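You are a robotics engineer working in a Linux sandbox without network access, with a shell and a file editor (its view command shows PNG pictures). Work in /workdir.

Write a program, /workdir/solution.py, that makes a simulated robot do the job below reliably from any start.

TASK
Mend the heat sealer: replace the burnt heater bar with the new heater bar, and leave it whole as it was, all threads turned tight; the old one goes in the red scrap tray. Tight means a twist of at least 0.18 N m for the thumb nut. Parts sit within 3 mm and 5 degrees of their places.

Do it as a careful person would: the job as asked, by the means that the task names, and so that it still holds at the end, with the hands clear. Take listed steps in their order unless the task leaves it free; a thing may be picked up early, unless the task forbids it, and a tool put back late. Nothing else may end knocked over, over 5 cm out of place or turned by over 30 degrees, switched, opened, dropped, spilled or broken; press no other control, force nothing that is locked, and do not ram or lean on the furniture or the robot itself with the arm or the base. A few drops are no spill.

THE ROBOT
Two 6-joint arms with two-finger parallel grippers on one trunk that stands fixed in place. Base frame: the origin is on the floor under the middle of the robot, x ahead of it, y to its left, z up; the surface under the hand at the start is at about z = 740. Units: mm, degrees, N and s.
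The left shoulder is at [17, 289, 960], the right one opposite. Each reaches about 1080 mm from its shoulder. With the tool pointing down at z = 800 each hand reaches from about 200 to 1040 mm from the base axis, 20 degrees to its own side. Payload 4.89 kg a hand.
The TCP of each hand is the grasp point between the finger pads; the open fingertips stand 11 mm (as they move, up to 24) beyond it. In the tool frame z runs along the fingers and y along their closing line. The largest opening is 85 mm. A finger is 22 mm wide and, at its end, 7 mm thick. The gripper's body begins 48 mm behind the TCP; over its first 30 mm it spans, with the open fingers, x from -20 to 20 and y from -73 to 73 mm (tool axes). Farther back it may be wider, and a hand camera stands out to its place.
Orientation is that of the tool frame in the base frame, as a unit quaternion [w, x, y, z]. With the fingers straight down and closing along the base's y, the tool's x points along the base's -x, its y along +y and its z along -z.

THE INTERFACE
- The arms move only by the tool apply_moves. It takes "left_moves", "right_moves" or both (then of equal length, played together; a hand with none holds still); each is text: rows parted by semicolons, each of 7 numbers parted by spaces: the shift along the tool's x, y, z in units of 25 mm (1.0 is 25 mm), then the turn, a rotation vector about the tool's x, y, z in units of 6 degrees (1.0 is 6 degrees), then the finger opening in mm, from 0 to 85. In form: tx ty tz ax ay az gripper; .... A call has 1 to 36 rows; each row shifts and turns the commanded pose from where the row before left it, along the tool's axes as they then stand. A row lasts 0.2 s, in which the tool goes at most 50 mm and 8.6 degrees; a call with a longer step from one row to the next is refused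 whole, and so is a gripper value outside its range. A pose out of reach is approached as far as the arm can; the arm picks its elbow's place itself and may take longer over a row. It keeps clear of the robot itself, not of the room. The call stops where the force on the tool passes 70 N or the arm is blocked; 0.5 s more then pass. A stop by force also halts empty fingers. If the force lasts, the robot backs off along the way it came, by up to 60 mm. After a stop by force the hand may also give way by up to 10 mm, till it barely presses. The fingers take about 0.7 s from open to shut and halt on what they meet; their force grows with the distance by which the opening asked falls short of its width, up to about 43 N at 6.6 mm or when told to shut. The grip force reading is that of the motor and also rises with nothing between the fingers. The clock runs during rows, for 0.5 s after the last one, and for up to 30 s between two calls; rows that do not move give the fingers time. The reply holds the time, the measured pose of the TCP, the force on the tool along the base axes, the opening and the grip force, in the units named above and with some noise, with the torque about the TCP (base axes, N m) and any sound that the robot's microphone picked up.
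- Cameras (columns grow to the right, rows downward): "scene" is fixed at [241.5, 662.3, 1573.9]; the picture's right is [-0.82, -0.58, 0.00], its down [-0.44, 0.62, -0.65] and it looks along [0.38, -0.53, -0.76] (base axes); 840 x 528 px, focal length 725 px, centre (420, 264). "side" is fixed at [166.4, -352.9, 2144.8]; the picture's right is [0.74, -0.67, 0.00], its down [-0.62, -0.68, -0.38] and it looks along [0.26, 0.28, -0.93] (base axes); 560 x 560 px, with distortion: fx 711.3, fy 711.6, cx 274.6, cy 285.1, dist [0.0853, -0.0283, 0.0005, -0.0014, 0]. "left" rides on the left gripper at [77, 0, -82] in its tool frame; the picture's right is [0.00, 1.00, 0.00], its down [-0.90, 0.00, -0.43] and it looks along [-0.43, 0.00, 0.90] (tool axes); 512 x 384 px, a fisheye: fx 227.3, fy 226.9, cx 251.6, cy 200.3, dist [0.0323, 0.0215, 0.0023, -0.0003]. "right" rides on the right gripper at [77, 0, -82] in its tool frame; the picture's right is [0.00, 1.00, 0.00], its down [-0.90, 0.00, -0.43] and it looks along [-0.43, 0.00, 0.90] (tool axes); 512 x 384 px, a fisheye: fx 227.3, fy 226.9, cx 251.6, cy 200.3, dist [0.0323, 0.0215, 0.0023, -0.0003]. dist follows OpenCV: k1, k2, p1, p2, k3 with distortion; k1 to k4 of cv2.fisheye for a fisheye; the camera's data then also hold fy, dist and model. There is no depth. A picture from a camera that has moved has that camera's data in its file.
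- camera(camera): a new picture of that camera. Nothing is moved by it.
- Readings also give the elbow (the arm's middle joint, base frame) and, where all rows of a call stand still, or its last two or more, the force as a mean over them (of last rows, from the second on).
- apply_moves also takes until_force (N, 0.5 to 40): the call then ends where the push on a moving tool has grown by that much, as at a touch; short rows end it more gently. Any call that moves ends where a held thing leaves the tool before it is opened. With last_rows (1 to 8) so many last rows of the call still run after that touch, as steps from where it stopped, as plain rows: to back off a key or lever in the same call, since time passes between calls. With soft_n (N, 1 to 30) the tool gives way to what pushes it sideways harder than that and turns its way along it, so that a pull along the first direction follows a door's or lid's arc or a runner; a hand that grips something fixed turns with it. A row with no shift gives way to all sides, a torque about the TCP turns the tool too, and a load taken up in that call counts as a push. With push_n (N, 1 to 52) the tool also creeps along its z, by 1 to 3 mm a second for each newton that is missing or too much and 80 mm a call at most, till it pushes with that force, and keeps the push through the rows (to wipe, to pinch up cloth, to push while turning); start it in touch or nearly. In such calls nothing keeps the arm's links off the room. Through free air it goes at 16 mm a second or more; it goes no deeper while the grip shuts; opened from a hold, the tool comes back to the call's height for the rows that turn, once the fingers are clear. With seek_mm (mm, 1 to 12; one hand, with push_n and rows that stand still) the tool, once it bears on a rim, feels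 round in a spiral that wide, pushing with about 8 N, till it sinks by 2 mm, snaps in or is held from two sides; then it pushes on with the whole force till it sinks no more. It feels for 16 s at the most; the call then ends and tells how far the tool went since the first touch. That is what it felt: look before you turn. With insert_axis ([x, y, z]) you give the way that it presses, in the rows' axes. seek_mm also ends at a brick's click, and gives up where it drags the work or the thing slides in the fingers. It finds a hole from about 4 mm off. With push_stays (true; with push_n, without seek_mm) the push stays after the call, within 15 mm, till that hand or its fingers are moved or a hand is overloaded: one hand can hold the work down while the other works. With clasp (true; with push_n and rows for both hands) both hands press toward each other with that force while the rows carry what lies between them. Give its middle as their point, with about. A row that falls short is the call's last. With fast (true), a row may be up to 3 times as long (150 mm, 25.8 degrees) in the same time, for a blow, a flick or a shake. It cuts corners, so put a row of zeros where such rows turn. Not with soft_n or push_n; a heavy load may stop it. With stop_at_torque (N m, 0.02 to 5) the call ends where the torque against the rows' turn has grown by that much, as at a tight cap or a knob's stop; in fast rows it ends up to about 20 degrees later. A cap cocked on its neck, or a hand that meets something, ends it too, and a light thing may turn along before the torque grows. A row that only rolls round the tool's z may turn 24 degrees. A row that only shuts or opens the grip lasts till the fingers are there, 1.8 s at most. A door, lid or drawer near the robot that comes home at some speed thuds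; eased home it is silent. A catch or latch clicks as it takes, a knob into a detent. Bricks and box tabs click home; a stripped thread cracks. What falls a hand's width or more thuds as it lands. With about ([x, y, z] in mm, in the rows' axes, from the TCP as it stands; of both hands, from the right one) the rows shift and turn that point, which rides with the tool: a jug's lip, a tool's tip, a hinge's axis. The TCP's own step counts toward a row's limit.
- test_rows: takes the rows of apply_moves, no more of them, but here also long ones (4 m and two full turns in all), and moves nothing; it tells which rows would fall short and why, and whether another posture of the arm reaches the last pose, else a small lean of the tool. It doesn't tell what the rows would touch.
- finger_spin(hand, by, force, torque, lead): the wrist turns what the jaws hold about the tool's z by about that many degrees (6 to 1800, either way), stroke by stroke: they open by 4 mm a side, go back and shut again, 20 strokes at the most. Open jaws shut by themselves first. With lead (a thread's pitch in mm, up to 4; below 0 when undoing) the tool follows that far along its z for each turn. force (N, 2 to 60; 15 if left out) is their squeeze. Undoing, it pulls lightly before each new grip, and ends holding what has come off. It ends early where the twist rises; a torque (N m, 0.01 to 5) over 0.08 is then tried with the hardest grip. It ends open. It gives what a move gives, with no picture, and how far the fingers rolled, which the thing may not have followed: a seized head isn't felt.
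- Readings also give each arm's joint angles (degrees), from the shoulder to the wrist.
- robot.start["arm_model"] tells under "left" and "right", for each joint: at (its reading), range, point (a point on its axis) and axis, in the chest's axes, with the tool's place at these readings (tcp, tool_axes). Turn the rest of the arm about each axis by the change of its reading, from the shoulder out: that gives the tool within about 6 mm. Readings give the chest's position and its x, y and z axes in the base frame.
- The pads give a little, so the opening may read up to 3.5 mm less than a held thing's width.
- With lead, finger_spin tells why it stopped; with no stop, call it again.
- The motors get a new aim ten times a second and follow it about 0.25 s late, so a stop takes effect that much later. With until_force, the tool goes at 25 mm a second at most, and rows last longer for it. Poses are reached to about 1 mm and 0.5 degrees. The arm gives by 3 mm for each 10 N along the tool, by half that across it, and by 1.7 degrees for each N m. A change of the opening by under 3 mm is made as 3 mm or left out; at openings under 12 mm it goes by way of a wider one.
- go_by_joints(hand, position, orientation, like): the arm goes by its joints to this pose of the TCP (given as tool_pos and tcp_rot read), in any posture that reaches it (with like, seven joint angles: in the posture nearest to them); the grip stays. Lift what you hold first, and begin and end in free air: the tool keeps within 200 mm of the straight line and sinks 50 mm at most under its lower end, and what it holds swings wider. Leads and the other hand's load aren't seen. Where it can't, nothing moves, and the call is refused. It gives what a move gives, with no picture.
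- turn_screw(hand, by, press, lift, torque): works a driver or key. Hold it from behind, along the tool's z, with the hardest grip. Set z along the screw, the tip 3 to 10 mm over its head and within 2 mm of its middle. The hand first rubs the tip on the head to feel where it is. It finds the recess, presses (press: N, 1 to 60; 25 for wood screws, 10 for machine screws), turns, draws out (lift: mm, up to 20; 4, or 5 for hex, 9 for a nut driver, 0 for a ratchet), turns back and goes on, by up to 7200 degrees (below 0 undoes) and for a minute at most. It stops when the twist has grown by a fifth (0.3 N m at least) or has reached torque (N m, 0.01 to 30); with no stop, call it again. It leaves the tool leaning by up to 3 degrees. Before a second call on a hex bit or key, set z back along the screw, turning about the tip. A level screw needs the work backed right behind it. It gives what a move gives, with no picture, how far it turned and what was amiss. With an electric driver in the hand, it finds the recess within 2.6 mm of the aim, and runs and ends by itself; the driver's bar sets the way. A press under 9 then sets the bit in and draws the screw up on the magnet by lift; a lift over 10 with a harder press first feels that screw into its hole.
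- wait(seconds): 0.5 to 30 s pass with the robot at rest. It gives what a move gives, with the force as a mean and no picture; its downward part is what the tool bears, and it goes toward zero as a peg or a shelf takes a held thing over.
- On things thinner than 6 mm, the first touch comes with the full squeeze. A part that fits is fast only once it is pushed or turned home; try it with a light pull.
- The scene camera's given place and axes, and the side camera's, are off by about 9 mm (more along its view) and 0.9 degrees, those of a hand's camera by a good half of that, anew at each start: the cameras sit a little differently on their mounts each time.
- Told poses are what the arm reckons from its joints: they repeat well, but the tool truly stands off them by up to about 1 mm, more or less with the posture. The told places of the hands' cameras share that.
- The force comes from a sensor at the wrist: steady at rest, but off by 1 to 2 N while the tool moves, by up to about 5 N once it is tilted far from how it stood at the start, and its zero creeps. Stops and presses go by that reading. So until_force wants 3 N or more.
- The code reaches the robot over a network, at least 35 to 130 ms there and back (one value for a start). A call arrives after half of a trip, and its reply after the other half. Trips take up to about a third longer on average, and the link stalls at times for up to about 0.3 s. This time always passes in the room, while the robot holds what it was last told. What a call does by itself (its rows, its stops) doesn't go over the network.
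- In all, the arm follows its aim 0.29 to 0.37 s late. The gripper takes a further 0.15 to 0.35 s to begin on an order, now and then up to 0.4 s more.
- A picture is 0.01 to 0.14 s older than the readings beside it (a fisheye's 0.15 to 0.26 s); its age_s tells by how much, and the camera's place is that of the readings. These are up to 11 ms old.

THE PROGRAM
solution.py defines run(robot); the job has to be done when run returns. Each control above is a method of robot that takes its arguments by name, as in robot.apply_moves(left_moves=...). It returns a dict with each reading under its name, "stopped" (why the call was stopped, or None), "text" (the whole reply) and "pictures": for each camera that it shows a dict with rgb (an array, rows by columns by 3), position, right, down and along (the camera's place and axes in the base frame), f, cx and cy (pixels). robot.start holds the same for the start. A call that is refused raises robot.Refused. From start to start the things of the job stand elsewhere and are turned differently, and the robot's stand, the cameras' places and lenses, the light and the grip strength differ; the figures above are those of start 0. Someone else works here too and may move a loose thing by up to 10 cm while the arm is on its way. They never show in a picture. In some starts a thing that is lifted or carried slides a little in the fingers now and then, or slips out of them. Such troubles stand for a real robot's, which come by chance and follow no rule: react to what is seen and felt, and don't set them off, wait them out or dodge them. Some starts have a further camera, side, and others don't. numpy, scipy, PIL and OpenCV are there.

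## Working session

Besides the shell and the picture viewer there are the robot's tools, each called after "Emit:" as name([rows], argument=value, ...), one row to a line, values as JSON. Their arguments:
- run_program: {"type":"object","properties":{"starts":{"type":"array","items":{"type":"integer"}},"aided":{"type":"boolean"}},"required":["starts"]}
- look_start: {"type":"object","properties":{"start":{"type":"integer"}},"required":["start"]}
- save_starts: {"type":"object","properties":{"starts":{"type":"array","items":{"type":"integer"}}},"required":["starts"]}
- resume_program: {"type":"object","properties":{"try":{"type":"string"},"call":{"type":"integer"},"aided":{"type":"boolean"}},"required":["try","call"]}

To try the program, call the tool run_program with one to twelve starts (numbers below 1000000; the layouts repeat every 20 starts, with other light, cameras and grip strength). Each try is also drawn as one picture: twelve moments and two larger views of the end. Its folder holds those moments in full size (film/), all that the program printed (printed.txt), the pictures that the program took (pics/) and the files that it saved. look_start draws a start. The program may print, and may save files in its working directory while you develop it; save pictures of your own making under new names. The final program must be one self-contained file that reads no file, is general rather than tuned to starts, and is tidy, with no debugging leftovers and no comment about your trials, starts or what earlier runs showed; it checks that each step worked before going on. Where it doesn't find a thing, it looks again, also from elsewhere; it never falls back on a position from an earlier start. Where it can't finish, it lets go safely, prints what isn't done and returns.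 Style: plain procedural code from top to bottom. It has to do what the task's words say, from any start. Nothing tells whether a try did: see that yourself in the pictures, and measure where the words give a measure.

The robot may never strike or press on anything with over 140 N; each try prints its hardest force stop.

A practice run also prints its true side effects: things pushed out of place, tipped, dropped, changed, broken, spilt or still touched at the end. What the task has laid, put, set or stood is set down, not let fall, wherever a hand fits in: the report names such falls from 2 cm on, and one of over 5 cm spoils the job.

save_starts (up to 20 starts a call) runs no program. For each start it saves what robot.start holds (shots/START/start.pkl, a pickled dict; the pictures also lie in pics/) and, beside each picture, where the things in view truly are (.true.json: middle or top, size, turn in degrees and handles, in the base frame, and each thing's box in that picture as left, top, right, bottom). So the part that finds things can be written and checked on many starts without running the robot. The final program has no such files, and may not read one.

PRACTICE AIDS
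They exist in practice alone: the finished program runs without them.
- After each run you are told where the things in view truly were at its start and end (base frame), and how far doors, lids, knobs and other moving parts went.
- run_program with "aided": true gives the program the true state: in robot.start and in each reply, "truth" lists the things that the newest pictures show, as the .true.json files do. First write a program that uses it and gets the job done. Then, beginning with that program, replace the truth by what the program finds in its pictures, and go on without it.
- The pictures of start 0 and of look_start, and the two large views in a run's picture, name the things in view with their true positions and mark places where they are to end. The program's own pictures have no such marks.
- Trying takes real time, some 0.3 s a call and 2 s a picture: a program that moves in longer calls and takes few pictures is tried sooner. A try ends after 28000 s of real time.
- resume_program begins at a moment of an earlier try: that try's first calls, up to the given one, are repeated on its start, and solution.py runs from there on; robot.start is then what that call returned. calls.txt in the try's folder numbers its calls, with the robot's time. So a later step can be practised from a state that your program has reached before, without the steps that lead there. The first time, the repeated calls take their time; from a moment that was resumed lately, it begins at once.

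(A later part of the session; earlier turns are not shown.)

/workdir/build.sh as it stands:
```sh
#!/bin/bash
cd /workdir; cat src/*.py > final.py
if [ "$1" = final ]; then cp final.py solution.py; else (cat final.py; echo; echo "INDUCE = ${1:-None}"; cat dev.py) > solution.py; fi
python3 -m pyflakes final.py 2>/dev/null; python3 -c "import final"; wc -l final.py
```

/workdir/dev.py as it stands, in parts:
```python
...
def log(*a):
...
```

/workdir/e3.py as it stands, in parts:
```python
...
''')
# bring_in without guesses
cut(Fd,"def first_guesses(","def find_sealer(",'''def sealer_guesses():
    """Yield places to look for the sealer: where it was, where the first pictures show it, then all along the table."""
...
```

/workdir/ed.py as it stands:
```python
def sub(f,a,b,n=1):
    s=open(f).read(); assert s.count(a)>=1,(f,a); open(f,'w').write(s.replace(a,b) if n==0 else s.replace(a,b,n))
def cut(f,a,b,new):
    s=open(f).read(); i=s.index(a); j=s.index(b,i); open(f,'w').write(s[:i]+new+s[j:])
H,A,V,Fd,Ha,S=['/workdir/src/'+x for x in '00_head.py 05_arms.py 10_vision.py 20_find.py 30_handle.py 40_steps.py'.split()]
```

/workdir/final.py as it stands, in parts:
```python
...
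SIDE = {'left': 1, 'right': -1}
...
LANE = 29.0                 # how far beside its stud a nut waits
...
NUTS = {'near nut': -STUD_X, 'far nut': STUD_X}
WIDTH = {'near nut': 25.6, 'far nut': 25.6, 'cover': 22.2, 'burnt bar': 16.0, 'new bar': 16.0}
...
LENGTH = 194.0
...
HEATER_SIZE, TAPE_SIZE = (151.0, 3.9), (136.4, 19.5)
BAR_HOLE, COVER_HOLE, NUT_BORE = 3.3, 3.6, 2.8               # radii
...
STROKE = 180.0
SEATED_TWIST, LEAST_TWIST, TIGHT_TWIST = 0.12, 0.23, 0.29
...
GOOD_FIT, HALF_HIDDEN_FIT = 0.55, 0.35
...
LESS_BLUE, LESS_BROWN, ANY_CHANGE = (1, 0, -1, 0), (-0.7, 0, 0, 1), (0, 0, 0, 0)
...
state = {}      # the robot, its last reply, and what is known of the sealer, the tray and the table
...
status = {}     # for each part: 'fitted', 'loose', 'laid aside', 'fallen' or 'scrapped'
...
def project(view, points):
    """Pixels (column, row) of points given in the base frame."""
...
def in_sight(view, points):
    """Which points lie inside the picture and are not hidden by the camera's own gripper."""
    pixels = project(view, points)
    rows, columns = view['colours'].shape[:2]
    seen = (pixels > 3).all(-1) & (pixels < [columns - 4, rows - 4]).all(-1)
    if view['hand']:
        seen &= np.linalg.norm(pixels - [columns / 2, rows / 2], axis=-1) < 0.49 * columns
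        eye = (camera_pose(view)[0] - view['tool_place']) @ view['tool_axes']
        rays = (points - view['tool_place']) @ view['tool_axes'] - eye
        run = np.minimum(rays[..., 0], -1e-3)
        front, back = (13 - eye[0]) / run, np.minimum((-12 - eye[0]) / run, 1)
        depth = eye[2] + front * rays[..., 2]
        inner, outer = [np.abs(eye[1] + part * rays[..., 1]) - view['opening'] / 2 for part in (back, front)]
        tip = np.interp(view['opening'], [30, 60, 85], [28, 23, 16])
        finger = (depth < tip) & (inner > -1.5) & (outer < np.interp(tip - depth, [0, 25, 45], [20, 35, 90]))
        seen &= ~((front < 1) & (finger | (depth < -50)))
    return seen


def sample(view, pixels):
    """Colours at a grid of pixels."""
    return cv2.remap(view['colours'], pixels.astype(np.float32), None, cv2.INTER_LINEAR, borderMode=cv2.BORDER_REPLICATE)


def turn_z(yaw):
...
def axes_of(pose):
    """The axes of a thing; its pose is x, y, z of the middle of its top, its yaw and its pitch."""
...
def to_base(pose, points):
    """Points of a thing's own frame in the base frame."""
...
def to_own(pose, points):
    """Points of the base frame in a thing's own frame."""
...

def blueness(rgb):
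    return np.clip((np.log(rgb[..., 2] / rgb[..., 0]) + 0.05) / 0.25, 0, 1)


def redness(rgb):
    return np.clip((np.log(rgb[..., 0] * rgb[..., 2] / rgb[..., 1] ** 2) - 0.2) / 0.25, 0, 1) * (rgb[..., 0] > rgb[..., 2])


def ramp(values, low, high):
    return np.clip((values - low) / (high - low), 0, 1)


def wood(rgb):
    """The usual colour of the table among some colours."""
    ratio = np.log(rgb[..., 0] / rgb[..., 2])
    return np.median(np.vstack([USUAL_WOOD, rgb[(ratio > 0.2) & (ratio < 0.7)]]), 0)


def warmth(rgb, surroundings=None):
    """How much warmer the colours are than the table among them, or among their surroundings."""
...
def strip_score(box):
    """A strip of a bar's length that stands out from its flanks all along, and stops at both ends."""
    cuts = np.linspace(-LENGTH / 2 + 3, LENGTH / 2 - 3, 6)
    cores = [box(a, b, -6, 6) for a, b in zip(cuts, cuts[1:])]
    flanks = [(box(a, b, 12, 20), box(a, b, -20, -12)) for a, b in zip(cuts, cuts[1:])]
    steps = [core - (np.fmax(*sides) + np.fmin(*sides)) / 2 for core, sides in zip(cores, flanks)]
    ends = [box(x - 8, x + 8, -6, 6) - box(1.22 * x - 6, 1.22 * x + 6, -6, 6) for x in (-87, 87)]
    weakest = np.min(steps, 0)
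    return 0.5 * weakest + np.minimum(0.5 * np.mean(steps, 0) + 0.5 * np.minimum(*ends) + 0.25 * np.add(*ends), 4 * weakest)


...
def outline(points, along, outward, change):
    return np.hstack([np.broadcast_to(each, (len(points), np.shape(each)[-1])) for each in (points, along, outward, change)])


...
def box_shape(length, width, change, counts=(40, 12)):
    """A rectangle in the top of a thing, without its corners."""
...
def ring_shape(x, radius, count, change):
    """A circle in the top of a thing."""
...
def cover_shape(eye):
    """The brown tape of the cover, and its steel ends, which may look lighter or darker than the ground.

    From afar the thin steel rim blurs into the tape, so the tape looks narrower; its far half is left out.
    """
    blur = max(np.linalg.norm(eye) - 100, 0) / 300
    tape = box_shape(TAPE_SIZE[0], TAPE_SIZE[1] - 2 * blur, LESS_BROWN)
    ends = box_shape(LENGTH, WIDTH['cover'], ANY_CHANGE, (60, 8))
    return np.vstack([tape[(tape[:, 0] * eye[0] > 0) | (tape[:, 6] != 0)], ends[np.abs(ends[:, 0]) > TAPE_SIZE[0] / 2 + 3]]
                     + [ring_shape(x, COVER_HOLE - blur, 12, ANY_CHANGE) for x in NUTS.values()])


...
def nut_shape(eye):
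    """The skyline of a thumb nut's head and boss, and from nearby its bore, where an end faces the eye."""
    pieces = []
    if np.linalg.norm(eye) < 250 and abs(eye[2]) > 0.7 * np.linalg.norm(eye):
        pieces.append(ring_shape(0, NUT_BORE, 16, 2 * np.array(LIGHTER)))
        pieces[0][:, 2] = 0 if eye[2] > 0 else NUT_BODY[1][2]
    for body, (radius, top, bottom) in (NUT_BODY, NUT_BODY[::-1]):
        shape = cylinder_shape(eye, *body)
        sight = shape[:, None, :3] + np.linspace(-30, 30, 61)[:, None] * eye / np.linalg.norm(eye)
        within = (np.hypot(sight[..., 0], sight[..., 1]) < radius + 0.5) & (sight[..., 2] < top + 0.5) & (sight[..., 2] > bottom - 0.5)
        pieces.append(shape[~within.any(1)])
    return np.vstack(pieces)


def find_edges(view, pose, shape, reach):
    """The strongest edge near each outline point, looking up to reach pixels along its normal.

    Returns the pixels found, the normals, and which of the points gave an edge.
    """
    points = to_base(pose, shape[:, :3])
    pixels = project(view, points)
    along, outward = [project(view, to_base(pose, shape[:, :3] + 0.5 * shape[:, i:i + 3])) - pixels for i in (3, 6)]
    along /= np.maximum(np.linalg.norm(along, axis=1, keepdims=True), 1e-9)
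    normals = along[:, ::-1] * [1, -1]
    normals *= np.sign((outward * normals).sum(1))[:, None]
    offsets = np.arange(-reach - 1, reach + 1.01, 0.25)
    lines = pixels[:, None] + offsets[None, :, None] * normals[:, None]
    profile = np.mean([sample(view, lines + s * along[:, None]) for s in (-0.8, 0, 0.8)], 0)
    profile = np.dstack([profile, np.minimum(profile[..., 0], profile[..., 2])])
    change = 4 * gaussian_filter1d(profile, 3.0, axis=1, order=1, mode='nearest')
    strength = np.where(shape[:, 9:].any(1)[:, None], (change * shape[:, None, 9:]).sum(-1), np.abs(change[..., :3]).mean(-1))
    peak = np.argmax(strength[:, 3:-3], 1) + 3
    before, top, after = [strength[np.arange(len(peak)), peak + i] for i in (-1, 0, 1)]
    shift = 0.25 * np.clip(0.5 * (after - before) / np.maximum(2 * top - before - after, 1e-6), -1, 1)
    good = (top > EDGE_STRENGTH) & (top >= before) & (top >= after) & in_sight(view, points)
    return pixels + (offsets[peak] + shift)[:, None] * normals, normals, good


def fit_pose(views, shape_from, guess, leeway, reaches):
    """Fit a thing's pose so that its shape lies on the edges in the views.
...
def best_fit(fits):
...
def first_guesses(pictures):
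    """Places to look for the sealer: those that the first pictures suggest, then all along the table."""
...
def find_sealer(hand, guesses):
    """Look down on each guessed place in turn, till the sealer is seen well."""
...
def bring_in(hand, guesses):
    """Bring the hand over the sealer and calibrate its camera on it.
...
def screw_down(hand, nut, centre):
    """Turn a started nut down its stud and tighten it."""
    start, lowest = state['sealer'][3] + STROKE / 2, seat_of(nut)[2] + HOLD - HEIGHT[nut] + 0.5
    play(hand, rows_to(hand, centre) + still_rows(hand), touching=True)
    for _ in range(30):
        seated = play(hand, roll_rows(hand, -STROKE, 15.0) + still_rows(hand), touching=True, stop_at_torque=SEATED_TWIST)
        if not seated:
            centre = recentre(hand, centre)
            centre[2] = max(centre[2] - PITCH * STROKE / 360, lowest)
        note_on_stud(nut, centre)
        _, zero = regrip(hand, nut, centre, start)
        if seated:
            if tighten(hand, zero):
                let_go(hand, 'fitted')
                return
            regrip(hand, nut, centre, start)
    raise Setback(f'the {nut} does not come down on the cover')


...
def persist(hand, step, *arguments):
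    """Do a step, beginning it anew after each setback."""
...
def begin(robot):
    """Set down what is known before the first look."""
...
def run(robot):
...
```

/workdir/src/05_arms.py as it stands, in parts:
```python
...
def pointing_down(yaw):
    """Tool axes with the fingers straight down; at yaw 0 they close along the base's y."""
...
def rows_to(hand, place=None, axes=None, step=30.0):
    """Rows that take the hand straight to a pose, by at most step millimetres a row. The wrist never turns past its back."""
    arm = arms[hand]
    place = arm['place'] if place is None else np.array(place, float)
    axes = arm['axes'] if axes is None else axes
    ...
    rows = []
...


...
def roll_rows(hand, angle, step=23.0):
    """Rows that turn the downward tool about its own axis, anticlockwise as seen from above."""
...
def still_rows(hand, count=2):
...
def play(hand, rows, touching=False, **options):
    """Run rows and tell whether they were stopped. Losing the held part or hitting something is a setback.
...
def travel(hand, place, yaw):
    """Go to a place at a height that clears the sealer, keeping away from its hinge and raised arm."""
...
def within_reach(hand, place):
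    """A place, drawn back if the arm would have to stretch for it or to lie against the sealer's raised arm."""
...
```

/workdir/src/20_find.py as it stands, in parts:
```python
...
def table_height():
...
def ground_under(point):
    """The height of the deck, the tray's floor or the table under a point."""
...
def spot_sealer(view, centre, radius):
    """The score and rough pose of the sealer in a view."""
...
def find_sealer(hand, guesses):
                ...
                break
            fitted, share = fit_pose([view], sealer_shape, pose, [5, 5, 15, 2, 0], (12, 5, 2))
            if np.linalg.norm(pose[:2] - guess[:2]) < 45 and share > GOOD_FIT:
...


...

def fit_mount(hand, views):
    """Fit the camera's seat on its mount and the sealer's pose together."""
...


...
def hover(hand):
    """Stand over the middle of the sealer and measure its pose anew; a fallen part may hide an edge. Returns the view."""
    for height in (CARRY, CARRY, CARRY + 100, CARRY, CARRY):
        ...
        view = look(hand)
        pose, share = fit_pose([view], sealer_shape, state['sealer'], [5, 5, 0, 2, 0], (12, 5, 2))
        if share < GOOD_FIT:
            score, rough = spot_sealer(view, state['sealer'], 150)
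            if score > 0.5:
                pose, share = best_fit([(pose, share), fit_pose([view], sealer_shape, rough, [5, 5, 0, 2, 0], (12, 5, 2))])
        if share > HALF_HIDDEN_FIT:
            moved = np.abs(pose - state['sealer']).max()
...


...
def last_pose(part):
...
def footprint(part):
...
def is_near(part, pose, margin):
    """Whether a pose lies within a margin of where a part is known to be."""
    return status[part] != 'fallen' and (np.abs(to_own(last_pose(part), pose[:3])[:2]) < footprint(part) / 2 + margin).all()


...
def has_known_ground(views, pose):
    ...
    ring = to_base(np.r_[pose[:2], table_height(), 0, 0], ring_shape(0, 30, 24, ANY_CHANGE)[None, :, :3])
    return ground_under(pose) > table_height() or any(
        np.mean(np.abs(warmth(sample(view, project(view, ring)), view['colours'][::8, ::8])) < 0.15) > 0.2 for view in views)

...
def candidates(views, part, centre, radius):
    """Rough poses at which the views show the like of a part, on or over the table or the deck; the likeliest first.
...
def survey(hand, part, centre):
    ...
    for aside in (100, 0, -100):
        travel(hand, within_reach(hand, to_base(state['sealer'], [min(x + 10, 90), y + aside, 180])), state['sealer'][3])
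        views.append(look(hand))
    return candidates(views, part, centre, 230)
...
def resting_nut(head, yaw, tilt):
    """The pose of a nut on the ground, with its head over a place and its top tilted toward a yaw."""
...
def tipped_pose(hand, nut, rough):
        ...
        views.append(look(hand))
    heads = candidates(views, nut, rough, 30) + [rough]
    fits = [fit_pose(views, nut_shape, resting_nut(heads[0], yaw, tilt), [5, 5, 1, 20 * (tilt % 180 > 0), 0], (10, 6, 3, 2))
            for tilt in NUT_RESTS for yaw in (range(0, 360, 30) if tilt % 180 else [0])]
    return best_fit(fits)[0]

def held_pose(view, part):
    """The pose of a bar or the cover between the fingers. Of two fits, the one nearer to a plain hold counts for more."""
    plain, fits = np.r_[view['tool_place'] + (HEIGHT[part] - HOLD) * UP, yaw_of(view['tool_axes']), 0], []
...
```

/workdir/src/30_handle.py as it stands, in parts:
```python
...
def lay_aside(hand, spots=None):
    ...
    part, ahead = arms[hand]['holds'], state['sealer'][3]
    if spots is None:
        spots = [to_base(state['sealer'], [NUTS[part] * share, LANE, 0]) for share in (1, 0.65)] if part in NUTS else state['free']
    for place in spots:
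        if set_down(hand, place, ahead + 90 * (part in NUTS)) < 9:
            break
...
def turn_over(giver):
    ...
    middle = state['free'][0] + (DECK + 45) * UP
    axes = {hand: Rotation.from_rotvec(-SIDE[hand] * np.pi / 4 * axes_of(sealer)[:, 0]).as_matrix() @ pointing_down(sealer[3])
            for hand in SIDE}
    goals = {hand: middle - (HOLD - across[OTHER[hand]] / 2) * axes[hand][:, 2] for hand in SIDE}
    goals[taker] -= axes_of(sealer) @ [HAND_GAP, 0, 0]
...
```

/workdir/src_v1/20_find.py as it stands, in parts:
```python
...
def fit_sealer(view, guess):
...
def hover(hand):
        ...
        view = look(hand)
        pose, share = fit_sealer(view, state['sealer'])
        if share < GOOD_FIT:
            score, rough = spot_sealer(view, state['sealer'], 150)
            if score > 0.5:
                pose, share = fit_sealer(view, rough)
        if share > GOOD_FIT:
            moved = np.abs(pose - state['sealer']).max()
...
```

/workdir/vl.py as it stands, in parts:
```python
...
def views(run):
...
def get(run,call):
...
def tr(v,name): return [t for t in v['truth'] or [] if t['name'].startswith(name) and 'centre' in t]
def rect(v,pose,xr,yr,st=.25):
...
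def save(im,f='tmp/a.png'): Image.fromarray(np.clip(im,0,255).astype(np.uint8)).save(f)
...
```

```bash
cd /workdir && python3 - <<'E'
s=open('e3.py').read(); s=s[:s.index('# bring_in without guesses')]
s+=r"""
sub(Fd,'def find_sealer(hand, guesses):','def find_sealer(hand):')
sub(Fd,'    for guess in guesses:\n        for _ in range(3):',"    for guess in state['guesses']:\n        for _ in range(3):")
sub(Fd,'''fitted[[0, 1, 3]]
                return''','''fitted[[0, 1, 3]]
                state['guesses'].insert(0, fitted)
                return''')
sub(Fd,'def bring_in(hand, guesses):','def bring_in(hand):')
sub(Fd,'find_sealer(hand, guesses)','find_sealer(hand)')
sub(Ha,"bring_in(hand, [state['sealer']])","bring_in(hand)")
s=open(S).read(); i=s.index('def run(robot):')
s=s[:i]+'''def run(robot):
    begin(robot)
    steps = [('find the sealer', 'right', bring_in),
             ('find the new bar', 'right', find_part, 'new bar'),
             ('take off the near nut', 'right', take_off, 'near nut'),
             ('take off the far nut', 'right', take_off, 'far nut'),
             ('take off the cover', 'right', take_off, 'cover'),
             ('bring in the left hand', 'left', bring_in),
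             ('put the burnt bar in the scrap tray', 'left', scrap, 'burnt bar'),
             ('bring back the right hand', 'right', bring_in),
             ('fit the new bar', 'right', fit_strip, 'new bar'),
             ('fit the cover', 'right', fit_strip, 'cover'),
             ('fit and tighten the near nut', 'right', fit_nut, 'near nut'),
             ('fit and tighten the far nut', 'right', fit_nut, 'far nut')]
    try:
        while steps:
            persist(*steps[0][1:])
            steps.pop(0)
        print('The sealer is mended.')
    except (Setback, robot.Refused) as trouble:
        print(f'Stopped: {trouble}. Not done: {", ".join(step[0] for step in steps)}.')
    for hand in SIDE:
        try:
            persist(hand, rest)
        except (Setback, robot.Refused) as trouble:
            print(f'The {hand} hand is not back at rest: {trouble}.')
'''
s=s.replace("    status['new bar'] = 'loose'\n","    status['new bar'] = 'loose'\n    state['guesses'] = first_guesses(robot.start['pictures'])\n")
open(S,'w').write(s)
"""
open('e3.py','w').write(s)
E
python3 e3.py; ./build.sh; awk 'length>120{print FILENAME":"FNR": "length}' src/*.py | tr '\n' ' '; python3 - <<'E'
import ast,re
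src=open('/workdir/final.py').read(); t=ast.parse(src)
names=[]
for n in t.body:
    if isinstance(n,(ast.FunctionDef,ast.ClassDef)): names.append(n.name)
    elif isinstance(n,ast.Assign):
        for x in ast.walk(n.targets[0]):
            if isinstance(x,ast.Name): names.append(x.id)
print('\nunused:',[n for n in names if len(re.findall(r'\b'+n+r'\b',src))<2])
for f in t.body:
    if isinstance(f,ast.FunctionDef):
        st={x.id for x in ast.walk(f) if isinstance(x,ast.Name) and isinstance(x.ctx,ast.Store)}|{a.arg for a in f.args.args}
        ld={x.id for x in ast.walk(f) if isinstance(x,ast.Name) and isinstance(x.ctx,ast.Load)}
        if st-ld-{'_'}: print(f.name,st-ld-{'_'})
        sh=st&set(names)
        if sh: print('shadow',f.name,sh)
E
```

```text
1591 final.py
src/05_arms.py:28: 125 src/10_vision.py:67: 121 src/10_vision.py:160: 123 src/10_vision.py:216: 124 src/10_vision.py:231: 125 src/10_vision.py:279: 123 src/10_vision.py:322: 135 src/10_vision.py:343: 126 src/20_find.py:103: 122 src/20_find.py:111: 123 src/20_find.py:177: 124 src/20_find.py:193: 125 src/20_find.py:268: 121 src/20_find.py:357: 124 src/20_find.py:363: 122 src/30_handle.py:139: 131 src/30_handle.py:160: 126 src/40_steps.py:108: 122 
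unused: []
shadow in_sight {'run'}
new_bar_shape {'eye'}
fit_mount {'hand'}
```

```bash
cd /workdir && cat > e4.py <<'E'
from ed import *
sub(A,'''    """Rows that take the hand straight to a pose, by at most step millimetres a row. The wrist never turns past its back."""''',
'''    """Rows that take the hand straight to a pose, at most step millimetres a row, without winding up the wrist."""''')
sub(V,'''    return cv2.remap(view['colours'], pixels.astype(np.float32), None, cv2.INTER_LINEAR, borderMode=cv2.BORDER_REPLICATE)''',
'''    return cv2.remap(view['colours'], pixels.astype(np.float32), None, cv2.INTER_LINEAR,
                     borderMode=cv2.BORDER_REPLICATE)''')
sub(V,'''        run = np.minimum(rays[..., 0], -1e-3)
        front, back = (13 - eye[0]) / run, np.minimum((-12 - eye[0]) / run, 1)''','''        inward = np.minimum(rays[..., 0], -1e-3)
        front, back = (13 - eye[0]) / inward, np.minimum((-12 - eye[0]) / inward, 1)''')
sub(V,'''def blueness(rgb):
    return np.clip((np.log(rgb[..., 2] / rgb[..., 0]) + 0.05) / 0.25, 0, 1)


def redness(rgb):
    return np.clip((np.log(rgb[..., 0] * rgb[..., 2] / rgb[..., 1] ** 2) - 0.2) / 0.25, 0, 1) * (rgb[..., 0] > rgb[..., 2])


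def ramp(values, low, high):
    return np.clip((values - low) / (high - low), 0, 1)
''','''def ramp(values, low, high):
    return np.clip((values - low) / (high - low), 0, 1)


def blueness(rgb):
    return ramp(np.log(rgb[..., 2] / rgb[..., 0]), -0.05, 0.2)


def redness(rgb):
    return ramp(np.log(rgb[..., 0] * rgb[..., 2] / rgb[..., 1] ** 2), 0.2, 0.45) * (rgb[..., 0] > rgb[..., 2])
''')
sub(V,'''    weakest = np.min(steps, 0)
    return 0.5 * weakest + np.minimum(0.5 * np.mean(steps, 0) + 0.5 * np.minimum(*ends) + 0.25 * np.add(*ends), 4 * weakest)''',
'''    weakest = np.min(steps, 0)
    overall = 0.5 * (np.mean(steps, 0) + np.min(ends, 0) + np.mean(ends, 0))
    return 0.5 * weakest + np.minimum(overall, 4 * weakest)''')
sub(V,'''    return np.hstack([np.broadcast_to(each, (len(points), np.shape(each)[-1])) for each in (points, along, outward, change)])''',
'''    """The rows of a shape; directions and the change may be the same for all its points."""
    columns = (points, along, outward, change)
    return np.hstack([np.broadcast_to(each, (len(points), np.shape(each)[-1])) for each in columns])''')
sub(V,'''    ends = box_shape(LENGTH, WIDTH['cover'], ANY_CHANGE, (60, 8))
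    return np.vstack([tape[(tape[:, 0] * eye[0] > 0) | (tape[:, 6] != 0)], ends[np.abs(ends[:, 0]) > TAPE_SIZE[0] / 2 + 3]]
                     + [ring_shape(x, COVER_HOLE - blur, 12, ANY_CHANGE) for x in NUTS.values()])''',
'''    tape = tape[(tape[:, 0] * eye[0] > 0) | (tape[:, 6] != 0)]
    ends = box_shape(LENGTH, WIDTH['cover'], ANY_CHANGE, (60, 8))
    ends = ends[np.abs(ends[:, 0]) > TAPE_SIZE[0] / 2 + 3]
    return np.vstack([tape, ends] + [ring_shape(x, COVER_HOLE - blur, 12, ANY_CHANGE) for x in NUTS.values()])''')
sub(V,'''        within = (np.hypot(sight[..., 0], sight[..., 1]) < radius + 0.5) & (sight[..., 2] < top + 0.5) & (sight[..., 2] > bottom - 0.5)
''','''        x, y, z = np.moveaxis(sight, -1, 0)
        within = (np.hypot(x, y) < radius + 0.5) & (z < top + 0.5) & (z > bottom - 0.5)
''')
sub(V,'''    strength = np.where(shape[:, 9:].any(1)[:, None], (change * shape[:, None, 9:]).sum(-1), np.abs(change[..., :3]).mean(-1))
''','''    weights = shape[:, None, 9:]
    strength = np.where(weights.any(-1), (change * weights).sum(-1), np.abs(change[..., :3]).mean(-1))
''')
sub(Fd,'def fit_mount(hand, views)','def fit_mount(views)')
sub(Fd,'fit_mount(hand, views)','fit_mount(views)',0)
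sub(Fd,'''    """Stand over the middle of the sealer and measure its pose anew; a fallen part may hide an edge. Returns the view."""''',
'''    """Measure the sealer's pose anew from over its middle; a fallen part may hide an edge. Returns the view."""''')
sub(Fd,'''        pose, share = fit_pose([view], sealer_shape, state['sealer'], [5, 5, 0, 2, 0], (12, 5, 2))
        if share < GOOD_FIT:
            score, rough = spot_sealer(view, state['sealer'], 150)
            if score > 0.5:
                pose, share = best_fit([(pose, share), fit_pose([view], sealer_shape, rough, [5, 5, 0, 2, 0], (12, 5, 2))])
''','''        pose, share = fit_sealer(view, state['sealer'])
        if share < GOOD_FIT:
            score, rough = spot_sealer(view, state['sealer'], 150)
            if score > 0.5:
                pose, share = best_fit([(pose, share), fit_sealer(view, rough)])
''')
sub(Fd,'''            fitted, share = fit_pose([view], sealer_shape, pose, [5, 5, 15, 2, 0], (12, 5, 2))''','''            fitted, share = fit_sealer(view, pose, 15)''')
sub(Fd,'''def first_guesses(''','''def fit_sealer(view, guess, height_leeway=0):
    return fit_pose([view], sealer_shape, guess, [5, 5, height_leeway, 2, 0], (12, 5, 2))


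def first_guesses(''')
sub(Fd,'''    return status[part] != 'fallen' and (np.abs(to_own(last_pose(part), pose[:3])[:2]) < footprint(part) / 2 + margin).all()''',
'''    offset = to_own(last_pose(part), pose[:3])[:2]
    return status[part] != 'fallen' and (np.abs(offset) < footprint(part) / 2 + margin).all()''')
sub(Fd,'''    return ground_under(pose) > table_height() or any(
        np.mean(np.abs(warmth(sample(view, project(view, ring)), view['colours'][::8, ::8])) < 0.15) > 0.2 for view in views)''',
'''    tints = [warmth(sample(view, project(view, ring)), view['colours'][::8, ::8]) for view in views]
    return ground_under(pose) > table_height() or any(np.mean(np.abs(tint) < 0.15) > 0.2 for tint in tints)''')
sub(Fd,'''        travel(hand, within_reach(hand, to_base(state['sealer'], [min(x + 10, 90), y + aside, 180])), state['sealer'][3])
''','''        lookout = to_base(state['sealer'], [min(x + 10, 90), y + aside, 180])
        travel(hand, within_reach(hand, lookout), state['sealer'][3])
''')
sub(Fd,'''    heads = candidates(views, nut, rough, 30) + [rough]
    fits = [fit_pose(views, nut_shape, resting_nut(heads[0], yaw, tilt), [5, 5, 1, 20 * (tilt % 180 > 0), 0], (10, 6, 3, 2))
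            for tilt in NUT_RESTS for yaw in (range(0, 360, 30) if tilt % 180 else [0])]
    return best_fit(fits)[0]''','''    head, fits = (candidates(views, nut, rough, 30) + [rough])[0], []
    for tilt in NUT_RESTS:
        yaws, leeway = (range(0, 360, 30), 20) if 0 < tilt < 180 else ([0], 0)
        fits += [fit_pose(views, nut_shape, resting_nut(head, yaw, tilt), [5, 5, 1, leeway, 0], (10, 6, 3, 2))
                 for yaw in yaws]
    return best_fit(fits)[0]''')
sub(Fd,'''    """The pose of a bar or the cover between the fingers. Of two fits, the one nearer to a plain hold counts for more."""''',
'''    """The pose of a bar or the cover between the fingers. A fit counts for more the nearer it is to a plain hold."""''')
sub(Ha,'''    if spots is None:
        spots = [to_base(state['sealer'], [NUTS[part] * share, LANE, 0]) for share in (1, 0.65)] if part in NUTS else state['free']
    for place in spots:
''','''    if part in NUTS and not spots:
        spots = [to_base(state['sealer'], [NUTS[part] * share, LANE, 0]) for share in (1, 0.65)]
    for place in spots or state['free']:
''')
sub(Ha,'''    axes = {hand: Rotation.from_rotvec(-SIDE[hand] * np.pi / 4 * axes_of(sealer)[:, 0]).as_matrix() @ pointing_down(sealer[3])
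            for hand in SIDE}
''','''    axes = {hand: pointing_down(sealer[3]) @ Rotation.from_euler('x', SIDE[hand] * 45, degrees=True).as_matrix()
            for hand in SIDE}
''')
sub(S,'''        seated = play(hand, roll_rows(hand, -STROKE, 15.0) + still_rows(hand), touching=True, stop_at_torque=SEATED_TWIST)
''','''        stroke = roll_rows(hand, -STROKE, 15.0) + still_rows(hand)
        seated = play(hand, stroke, touching=True, stop_at_torque=SEATED_TWIST)
''')
E
python3 e4.py; ./build.sh; awk 'length>120{print FILENAME":"FNR": "length}' src/*.py | tr '\n' ' '; python3 - <<'E'
import numpy as np, final as F
from scipy.spatial.transform import Rotation
for s in (1,-1):
    a=Rotation.from_rotvec(-s*np.pi/4*F.turn_z(7)[:,0]).as_matrix()@F.pointing_down(7)
    b=F.pointing_down(7)@Rotation.from_euler('x',s*45,degrees=True).as_matrix()
    print(np.abs(a-b).max())
E
```

```text
1607 final.py
1.1102230246251565e-16
1.1102230246251565e-16
```

```bash
cd /workdir && ./build.sh final && rm -rf src_v3 && cp -r src src_v3 && python3 - <<'E'
from vl import *
vs=views('025_start17'); print(list(vs)[:12])
ims=[]
for c in vs:
    v=get('025_start17',c); t=tr(v,'new')
    if t and np.linalg.norm(np.array(t[0]['centre'])-v['tool_place'])<90 and len(ims)<1:
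        t=t[0]; ims.append(rect(v,[*t['centre'][:2],t['centre'][2]+6,t['yaw']+90,0],(-110,110),(-20,20),.2))
save(np.vstack(ims))
E
```

```text
1607 final.py
[4, 6, 8, 10, 12, 19, 21, 23, 26, 29, 102, 175]
```

View /workdir/tmp/a.png

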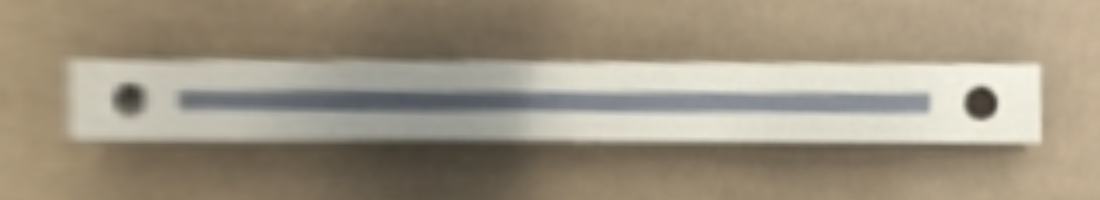

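Emit:
run_program(starts=[100,101,102,103,104,105,106,107,108,109,110,111])

```text
start 100: the program ran to its end; ended at 1110 s after 520 calls; force stops 0; side effects: none; picture: runs/026_start100/film.png
truly, at the start (base frame, mm): new heater bar middle [484.0, -267.0, 746.0], turned 135.0 degrees; jaw cover middle [530.0, -100.0, 803.0], turned -90.0 degrees; thumb nut middle [445.0, -100.0, 818.0], turned -90.0 degrees; thumb nut middle [615.0, -100.0, 818.0], turned -90.0 degrees; red scrap tray top [540.0, 160.0, 744.0], turned -90.0 degrees; red scrap tray middle [540.0, 160.0, 755.0], turned -90.0 degrees; heat sealer arm middle [776.0, -100.0, 986.0], turned to 120.0 degrees (shut 0.0, open 120.0); returned heat sealer middle [558.0, -100.0, 801.0], turned -90.0 degrees; leaflet middle [881.0, 263.0, 873.0], turned -87.0 degrees
truly, at the end (base frame, mm): new heater bar middle [530.0, -100.0, 802.0], turned 90.0 degrees; jaw cover middle [530.0, -100.0, 803.0], turned -90.0 degrees; thumb nut middle [445.0, -100.0, 818.0], turned 175.0 degrees; thumb nut middle [615.0, -100.0, 818.0], turned 15.0 degrees; burnt heater bar middle [545.0, 163.0, 750.0], turned -90.0 degrees; red scrap tray top [540.0, 160.0, 744.0], turned -90.0 degrees
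truly, parts that move: heat sealer arm turns from 0 (shut) to 120 (open) degrees: 120 at the start, 120 to 120 on the way, 120 at the end
Setback: the burnt bar slipped out of the fingers.
Setback: the fingers did not close on the cover.
The sealer is mended.

start 101: the program ran to its end; ended at 1025 s after 477 calls; force stops 0; side effects: none; picture: runs/026_start101/film.png
truly, at the start (base frame, mm): new heater bar middle [596.0, -235.0, 746.0], turned -63.0 degrees; jaw cover middle [530.0, -50.0, 803.0], turned -90.0 degrees; thumb nut middle [445.0, -50.0, 818.0], turned -90.0 degrees; thumb nut middle [615.0, -50.0, 818.0], turned -90.0 degrees; red scrap tray top [540.0, 210.0, 744.0], turned -90.0 degrees; heat sealer arm middle [776.0, -50.0, 986.0], turned to 120.0 degrees (shut 0.0, open 120.0); red scrap tray middle [540.0, 210.0, 755.0], turned -90.0 degrees; returned heat sealer middle [557.0, -50.0, 801.0], turned -90.0 degrees; taped carton middle [950.0, -600.0, 810.0], turned -93.0 degrees
truly, at the end (base frame, mm): new heater bar middle [530.0, -51.0, 802.0], turned -90.0 degrees; jaw cover middle [530.0, -50.0, 803.0], turned -90.0 degrees; thumb nut middle [445.0, -51.0, 818.0], turned -147.0 degrees; thumb nut middle [615.0, -50.0, 818.0], turned 25.0 degrees; burnt heater bar middle [544.0, 210.0, 750.0], turned -90.0 degrees; red scrap tray top [540.0, 210.0, 744.0], turned -90.0 degrees
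truly, parts that move: heat sealer arm turns from 0 (shut) to 120 (open) degrees: 120 at the start, 120 to 120 on the way, 120 at the end
The sealer is mended.

start 102: the program ran to its end; ended at 1041 s after 479 calls; force stops 0; side effects: none; picture: runs/026_start102/film.png
truly, at the start (base frame, mm): new heater bar middle [602.0, -211.0, 746.0], turned 28.0 degrees; jaw cover middle [530.0, -50.0, 803.0], turned -90.0 degrees; thumb nut middle [445.0, -50.0, 818.0], turned -90.0 degrees; thumb nut middle [615.0, -50.0, 818.0], turned -90.0 degrees; burnt heater bar middle [530.0, -50.0, 802.0], turned -90.0 degrees; red scrap tray top [540.0, 210.0, 744.0], turned -90.0 degrees; red scrap tray middle [540.0, 210.0, 755.0], turned -90.0 degrees; heat sealer arm middle [776.0, -50.0, 986.0], turned to 120.0 degrees (shut 0.0, open 120.0); returned heat sealer middle [557.0, -50.0, 801.0], turned -90.0 degrees; leaflet middle [872.0, 338.0, 873.0], turned -109.0 degrees
truly, at the end (base frame, mm): new heater bar middle [530.0, -50.0, 802.0], turned 90.0 degrees; jaw cover middle [529.0, -50.0, 803.0], turned -90.0 degrees; thumb nut middle [445.0, -50.0, 818.0], turned -166.0 degrees; thumb nut middle [615.0, -50.0, 818.0], turned 29.0 degrees; burnt heater bar middle [544.0, 214.0, 750.0], turned -90.0 degrees; red scrap tray top [540.0, 210.0, 744.0], turned -90.0 degrees
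truly, parts that move: heat sealer arm turns from 0 (shut) to 120 (open) degrees: 120 at the start, 120 to 120 on the way, 120 at the end
The sealer is mended.

start 103: the program ran to its end; ended at 930 s after 443 calls; force stops 0; side effects: none; picture: runs/026_start103/film.png
truly, at the start (base frame, mm): new heater bar middle [375.0, -281.0, 746.0], turned 180.0 degrees; jaw cover middle [430.0, -100.0, 803.0], turned -90.0 degrees; thumb nut middle [345.0, -100.0, 818.0], turned -90.0 degrees; thumb nut middle [515.0, -100.0, 818.0], turned -90.0 degrees; red scrap tray top [440.0, 160.0, 744.0], turned -90.0 degrees; heat sealer arm middle [676.0, -100.0, 986.0], turned to 120.0 degrees (shut 0.0, open 120.0); leaflet middle [728.0, 181.0, 873.0], turned -99.0 degrees; red scrap tray middle [440.0, 160.0, 755.0], turned -90.0 degrees; returned heat sealer middle [458.0, -100.0, 801.0], turned -90.0 degrees
truly, at the end (base frame, mm): new heater bar middle [289.0, -290.0, 746.0], turned 167.0 degrees; jaw cover middle [519.0, -236.0, 747.0], turned -90.0 degrees; thumb nut middle [344.0, -71.0, 804.0], turned 90.0 degrees; thumb nut middle [514.0, -71.0, 804.0], turned -89.0 degrees; burnt heater bar middle [444.0, 160.0, 750.0], turned -90.0 degrees; red scrap tray top [440.0, 160.0, 744.0], turned -90.0 degrees
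truly, parts that move: heat sealer arm turns from 0 (shut) to 120 (open) degrees: 120 at the start, 120 to 120 on the way, 120 at the end
Setback: the fingers did not close on the new bar.
Setback: the fingers did not close on the new bar.
Setback: the right hand does not reach its place.
Setback: the fingers did not close on the new bar.
Setback: the fingers did not close on the new bar.
Setback: the fingers did not close on the new bar.
Setback: the fingers did not close on the new bar.
Setback: the right hand does not reach its place.
Setback: the fingers did not close on the new bar.
Setback: the fingers did not close on the new bar.
Stopped: 10 attempts failed. Not done: fit the new bar, fit the cover, fit and tighten the near nut, fit and tighten the far nut.

start 104: the program ran to its end; ended at 993 s after 481 calls; force stops 0; side effects: none; picture: runs/026_start104/film.png
truly, at the start (base frame, mm): new heater bar middle [522.0, -211.0, 746.0], turned -118.0 degrees; jaw cover middle [530.0, -50.0, 803.0], turned -90.0 degrees; thumb nut middle [445.0, -50.0, 818.0], turned -90.0 degrees; thumb nut middle [615.0, -50.0, 818.0], turned -90.0 degrees; red scrap tray top [540.0, 210.0, 744.0], turned -90.0 degrees; red scrap tray middle [540.0, 210.0, 755.0], turned -90.0 degrees; heat sealer arm middle [776.0, -50.0, 986.0], turned to 120.0 degrees (shut 0.0, open 120.0); leaflet middle [877.0, 316.0, 873.0], turned -104.0 degrees; returned heat sealer middle [557.0, -50.0, 801.0], turned -90.0 degrees
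truly, at the end (base frame, mm): new heater bar middle [530.0, -50.0, 802.0], turned -90.0 degrees; jaw cover middle [529.0, -51.0, 803.0], turned -90.0 degrees; thumb nut middle [445.0, -51.0, 818.0], turned 21.0 degrees; thumb nut middle [615.0, -50.0, 818.0], turned -160.0 degrees; burnt heater bar middle [545.0, 213.0, 750.0], turned -90.0 degrees; red scrap tray top [540.0, 210.0, 744.0], turned -90.0 degrees
truly, parts that move: heat sealer arm turns from 0 (shut) to 120 (open) degrees: 120 at the start, 120 to 120 on the way, 120 at the end
The sealer is mended.

start 105: the program ran to its end; ended at 1015 s after 477 calls; force stops 0; side effects: none; picture: runs/026_start105/film.png
truly, at the start (base frame, mm): new heater bar middle [517.0, -137.0, 746.0], turned -56.0 degrees; jaw cover middle [530.0, 0.0, 803.0], turned -90.0 degrees; thumb nut middle [445.0, 0.0, 818.0], turned -90.0 degrees; thumb nut middle [615.0, 0.0, 818.0], turned -90.0 degrees; red scrap tray top [540.0, 260.0, 744.0], turned -90.0 degrees; heat sealer arm middle [776.0, 0.0, 986.0], turned to 120.0 degrees (shut 0.0, open 120.0); returned heat sealer middle [558.0, 0.0, 801.0], turned -90.0 degrees; red scrap tray middle [540.0, 260.0, 755.0], turned -90.0 degrees; leaflet middle [883.0, 229.0, 873.0], turned -87.0 degrees
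truly, at the end (base frame, mm): new heater bar middle [530.0, 0.0, 802.0], turned -90.0 degrees; jaw cover middle [530.0, -1.0, 803.0], turned -90.0 degrees; thumb nut middle [445.0, 0.0, 818.0], turned -159.0 degrees; thumb nut middle [615.0, 0.0, 818.0], turned 14.0 degrees; burnt heater bar middle [545.0, 265.0, 750.0], turned -90.0 degrees; red scrap tray top [540.0, 260.0, 744.0], turned -90.0 degrees
truly, parts that move: heat sealer arm turns from 0 (shut) to 120 (open) degrees: 120 at the start, 120 to 120 on the way, 120 at the end
The sealer is mended.

start 106: the program ran to its end; ended at 1018 s after 481 calls; force stops 0; side effects: none; picture: runs/026_start106/film.png
truly, at the start (base frame, mm): new heater bar middle [552.0, -104.0, 746.0], turned 35.0 degrees; jaw cover middle [530.0, 50.0, 803.0], turned -90.0 degrees; thumb nut middle [445.0, 50.0, 818.0], turned -90.0 degrees; thumb nut middle [615.0, 50.0, 818.0], turned -90.0 degrees; red scrap tray top [540.0, 310.0, 744.0], turned -90.0 degrees; red scrap tray middle [540.0, 310.0, 755.0], turned -90.0 degrees; leaflet middle [868.0, 410.0, 873.0], turned -99.0 degrees; heat sealer arm middle [776.0, 50.0, 986.0], turned to 120.0 degrees (shut 0.0, open 120.0); returned heat sealer middle [558.0, 50.0, 801.0], turned -90.0 degrees
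truly, at the end (base frame, mm): new heater bar middle [530.0, 49.0, 802.0], turned 90.0 degrees; jaw cover middle [530.0, 50.0, 803.0], turned -90.0 degrees; thumb nut middle [445.0, 50.0, 818.0], turned -159.0 degrees; thumb nut middle [615.0, 50.0, 818.0], turned -160.0 degrees; burnt heater bar middle [545.0, 311.0, 750.0], turned -90.0 degrees; red scrap tray top [540.0, 310.0, 744.0], turned -90.0 degrees
truly, parts that move: heat sealer arm turns from 0 (shut) to 120 (open) degrees: 120 at the start, 120 to 120 on the way, 120 at the end
The sealer is mended.

start 107: the program ran to its end; ended at 1096 s after 496 calls; force stops 0; side effects: none; picture: runs/026_start107/film.png
truly, at the start (base frame, mm): new heater bar middle [510.0, -278.0, 746.0], turned -174.0 degrees; jaw cover middle [580.0, -50.0, 803.0], turned -90.0 degrees; thumb nut middle [495.0, -50.0, 818.0], turned -90.0 degrees; thumb nut middle [665.0, -50.0, 818.0], turned -90.0 degrees; red scrap tray top [590.0, 210.0, 744.0], turned -90.0 degrees; heat sealer arm middle [826.0, -50.0, 986.0], turned to 120.0 degrees (shut 0.0, open 120.0); red scrap tray middle [590.0, 210.0, 755.0], turned -90.0 degrees; returned heat sealer middle [607.0, -50.0, 801.0], turned -90.0 degrees
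truly, at the end (base frame, mm): new heater bar middle [579.0, -51.0, 802.0], turned 90.0 degrees; jaw cover middle [578.0, -50.0, 803.0], turned -90.0 degrees; thumb nut middle [494.0, -50.0, 818.0], turned -161.0 degrees; thumb nut middle [664.0, -50.0, 818.0], turned 13.0 degrees; burnt heater bar middle [595.0, 212.0, 750.0], turned -90.0 degrees; red scrap tray top [590.0, 210.0, 744.0], turned -90.0 degrees
truly, parts that move: heat sealer arm turns from 0 (shut) to 120 (open) degrees: 120 at the start, 120 to 120 on the way, 120 at the end
The sealer is mended.

start 108: the program ran to its end; ended at 1046 s after 472 calls; force stops 0; side effects: none; picture: runs/026_start108/film.png
truly, at the start (base frame, mm): new heater bar middle [478.0, -194.0, 746.0], turned 102.0 degrees; jaw cover middle [530.0, 0.0, 803.0], turned -90.0 degrees; thumb nut middle [445.0, 0.0, 818.0], turned -90.0 degrees; thumb nut middle [615.0, 0.0, 818.0], turned -90.0 degrees; red scrap tray top [540.0, 260.0, 744.0], turned -90.0 degrees; heat sealer arm middle [776.0, 0.0, 986.0], turned to 120.0 degrees (shut 0.0, open 120.0); red scrap tray middle [540.0, 260.0, 755.0], turned -90.0 degrees; returned heat sealer middle [558.0, 0.0, 801.0], turned -90.0 degrees; leaflet middle [834.0, 428.0, 873.0], turned -90.0 degrees
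truly, at the end (base frame, mm): new heater bar middle [530.0, -1.0, 802.0], turned 90.0 degrees; jaw cover middle [530.0, 0.0, 803.0], turned -90.0 degrees; thumb nut middle [445.0, -1.0, 818.0], turned 34.0 degrees; thumb nut middle [615.0, 0.0, 818.0], turned -156.0 degrees; burnt heater bar middle [542.0, 264.0, 750.0], turned -90.0 degrees; red scrap tray top [540.0, 260.0, 744.0], turned -90.0 degrees
truly, parts that move: heat sealer arm turns from 0 (shut) to 120 (open) degrees: 120 at the start, 120 to 120 on the way, 120 at the end
The sealer is mended.

start 109: the program ran to its end; ended at 1130 s after 560 calls; force stops 0; side effects: none; picture: runs/026_start109/film.png
truly, at the start (base frame, mm): new heater bar middle [458.0, -103.0, 746.0], turned -74.0 degrees; jaw cover middle [430.0, 50.0, 803.0], turned -90.0 degrees; thumb nut middle [345.0, 50.0, 818.0], turned -90.0 degrees; thumb nut middle [515.0, 50.0, 818.0], turned -90.0 degrees; red scrap tray top [440.0, 310.0, 744.0], turned -90.0 degrees; heat sealer arm middle [676.0, 50.0, 986.0], turned to 120.0 degrees (shut 0.0, open 120.0); leaflet middle [785.0, 259.0, 873.0], turned -104.0 degrees; red scrap tray middle [440.0, 310.0, 755.0], turned -90.0 degrees; taped carton middle [850.0, -500.0, 810.0], turned -93.0 degrees; returned heat sealer middle [458.0, 50.0, 801.0], turned -90.0 degrees
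truly, at the end (base frame, mm): new heater bar middle [430.0, 49.0, 802.0], turned -90.0 degrees; jaw cover middle [430.0, 49.0, 803.0], turned -90.0 degrees; thumb nut middle [345.0, 50.0, 818.0], turned 21.0 degrees; thumb nut middle [515.0, 50.0, 818.0], turned -160.0 degrees; burnt heater bar middle [445.0, 314.0, 750.0], turned -90.0 degrees; red scrap tray top [440.0, 310.0, 744.0], turned -90.0 degrees; red scrap tray middle [440.0, 310.0, 755.0], turned -90.0 degrees
truly, parts that move: heat sealer arm turns from 0 (shut) to 120 (open) degrees: 120 at the start, 120 to 120 on the way, 120 at the end
Setback: the new bar slipped out of the fingers.
Setback: the fingers did not close on the cover.
Setback: the cover slipped out of the fingers.
The sealer is mended.

start 110: the program ran to its end; ended at 1063 s after 491 calls; force stops 0; side effects: none; picture: runs/026_start110/film.png
truly, at the start (base frame, mm): new heater bar middle [502.0, -167.0, 746.0], turned 153.0 degrees; jaw cover middle [430.0, 50.0, 803.0], turned -90.0 degrees; thumb nut middle [345.0, 50.0, 818.0], turned -90.0 degrees; thumb nut middle [515.0, 50.0, 818.0], turned -90.0 degrees; red scrap tray top [440.0, 310.0, 744.0], turned -90.0 degrees; leaflet middle [726.0, 441.0, 873.0], turned -75.0 degrees; heat sealer arm middle [676.0, 50.0, 986.0], turned to 120.0 degrees (shut 0.0, open 120.0); red scrap tray middle [440.0, 310.0, 755.0], turned -90.0 degrees; returned heat sealer middle [458.0, 50.0, 801.0], turned -90.0 degrees
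truly, at the end (base frame, mm): new heater bar middle [430.0, 50.0, 802.0], turned 90.0 degrees; jaw cover middle [429.0, 50.0, 803.0], turned -90.0 degrees; thumb nut middle [345.0, 50.0, 818.0], turned -149.0 degrees; thumb nut middle [515.0, 50.0, 818.0], turned -161.0 degrees; burnt heater bar middle [441.0, 311.0, 750.0], turned -90.0 degrees; red scrap tray top [440.0, 310.0, 744.0], turned -90.0 degrees; red scrap tray middle [440.0, 310.0, 755.0], turned -90.0 degrees
truly, parts that move: heat sealer arm turns from 0 (shut) to 120 (open) degrees: 120 at the start, 120 to 120 on the way, 120 at the end
Setback: the fingers met something on their way to the new bar.
The sealer is mended.

start 111: the program ran to its end; ended at 1030 s after 482 calls; force stops 0; side effects: none; picture: runs/026_start111/film.png
truly, at the start (base frame, mm): new heater bar middle [473.0, -235.0, 746.0], turned -167.0 degrees; jaw cover middle [530.0, 0.0, 803.0], turned -90.0 degrees; thumb nut middle [445.0, 0.0, 818.0], turned -90.0 degrees; thumb nut middle [615.0, 0.0, 818.0], turned -90.0 degrees; red scrap tray top [540.0, 260.0, 744.0], turned -90.0 degrees; heat sealer arm middle [776.0, 0.0, 986.0], turned to 120.0 degrees (shut 0.0, open 120.0); returned heat sealer middle [558.0, 0.0, 801.0], turned -90.0 degrees; red scrap tray middle [540.0, 260.0, 755.0], turned -90.0 degrees; leaflet middle [866.0, 252.0, 873.0], turned -89.0 degrees
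truly, at the end (base frame, mm): new heater bar middle [530.0, 0.0, 802.0], turned -90.0 degrees; jaw cover middle [530.0, 0.0, 803.0], turned -90.0 degrees; thumb nut middle [445.0, 0.0, 818.0], turned -165.0 degrees; thumb nut middle [615.0, 0.0, 818.0], turned 14.0 degrees; burnt heater bar middle [544.0, 261.0, 750.0], turned -90.0 degrees; red scrap tray top [540.0, 260.0, 744.0], turned -90.0 degrees
truly, parts that move: heat sealer arm turns from 0 (shut) to 120 (open) degrees: 120 at the start, 120 to 120 on the way, 120 at the end
The sealer is mended.
```

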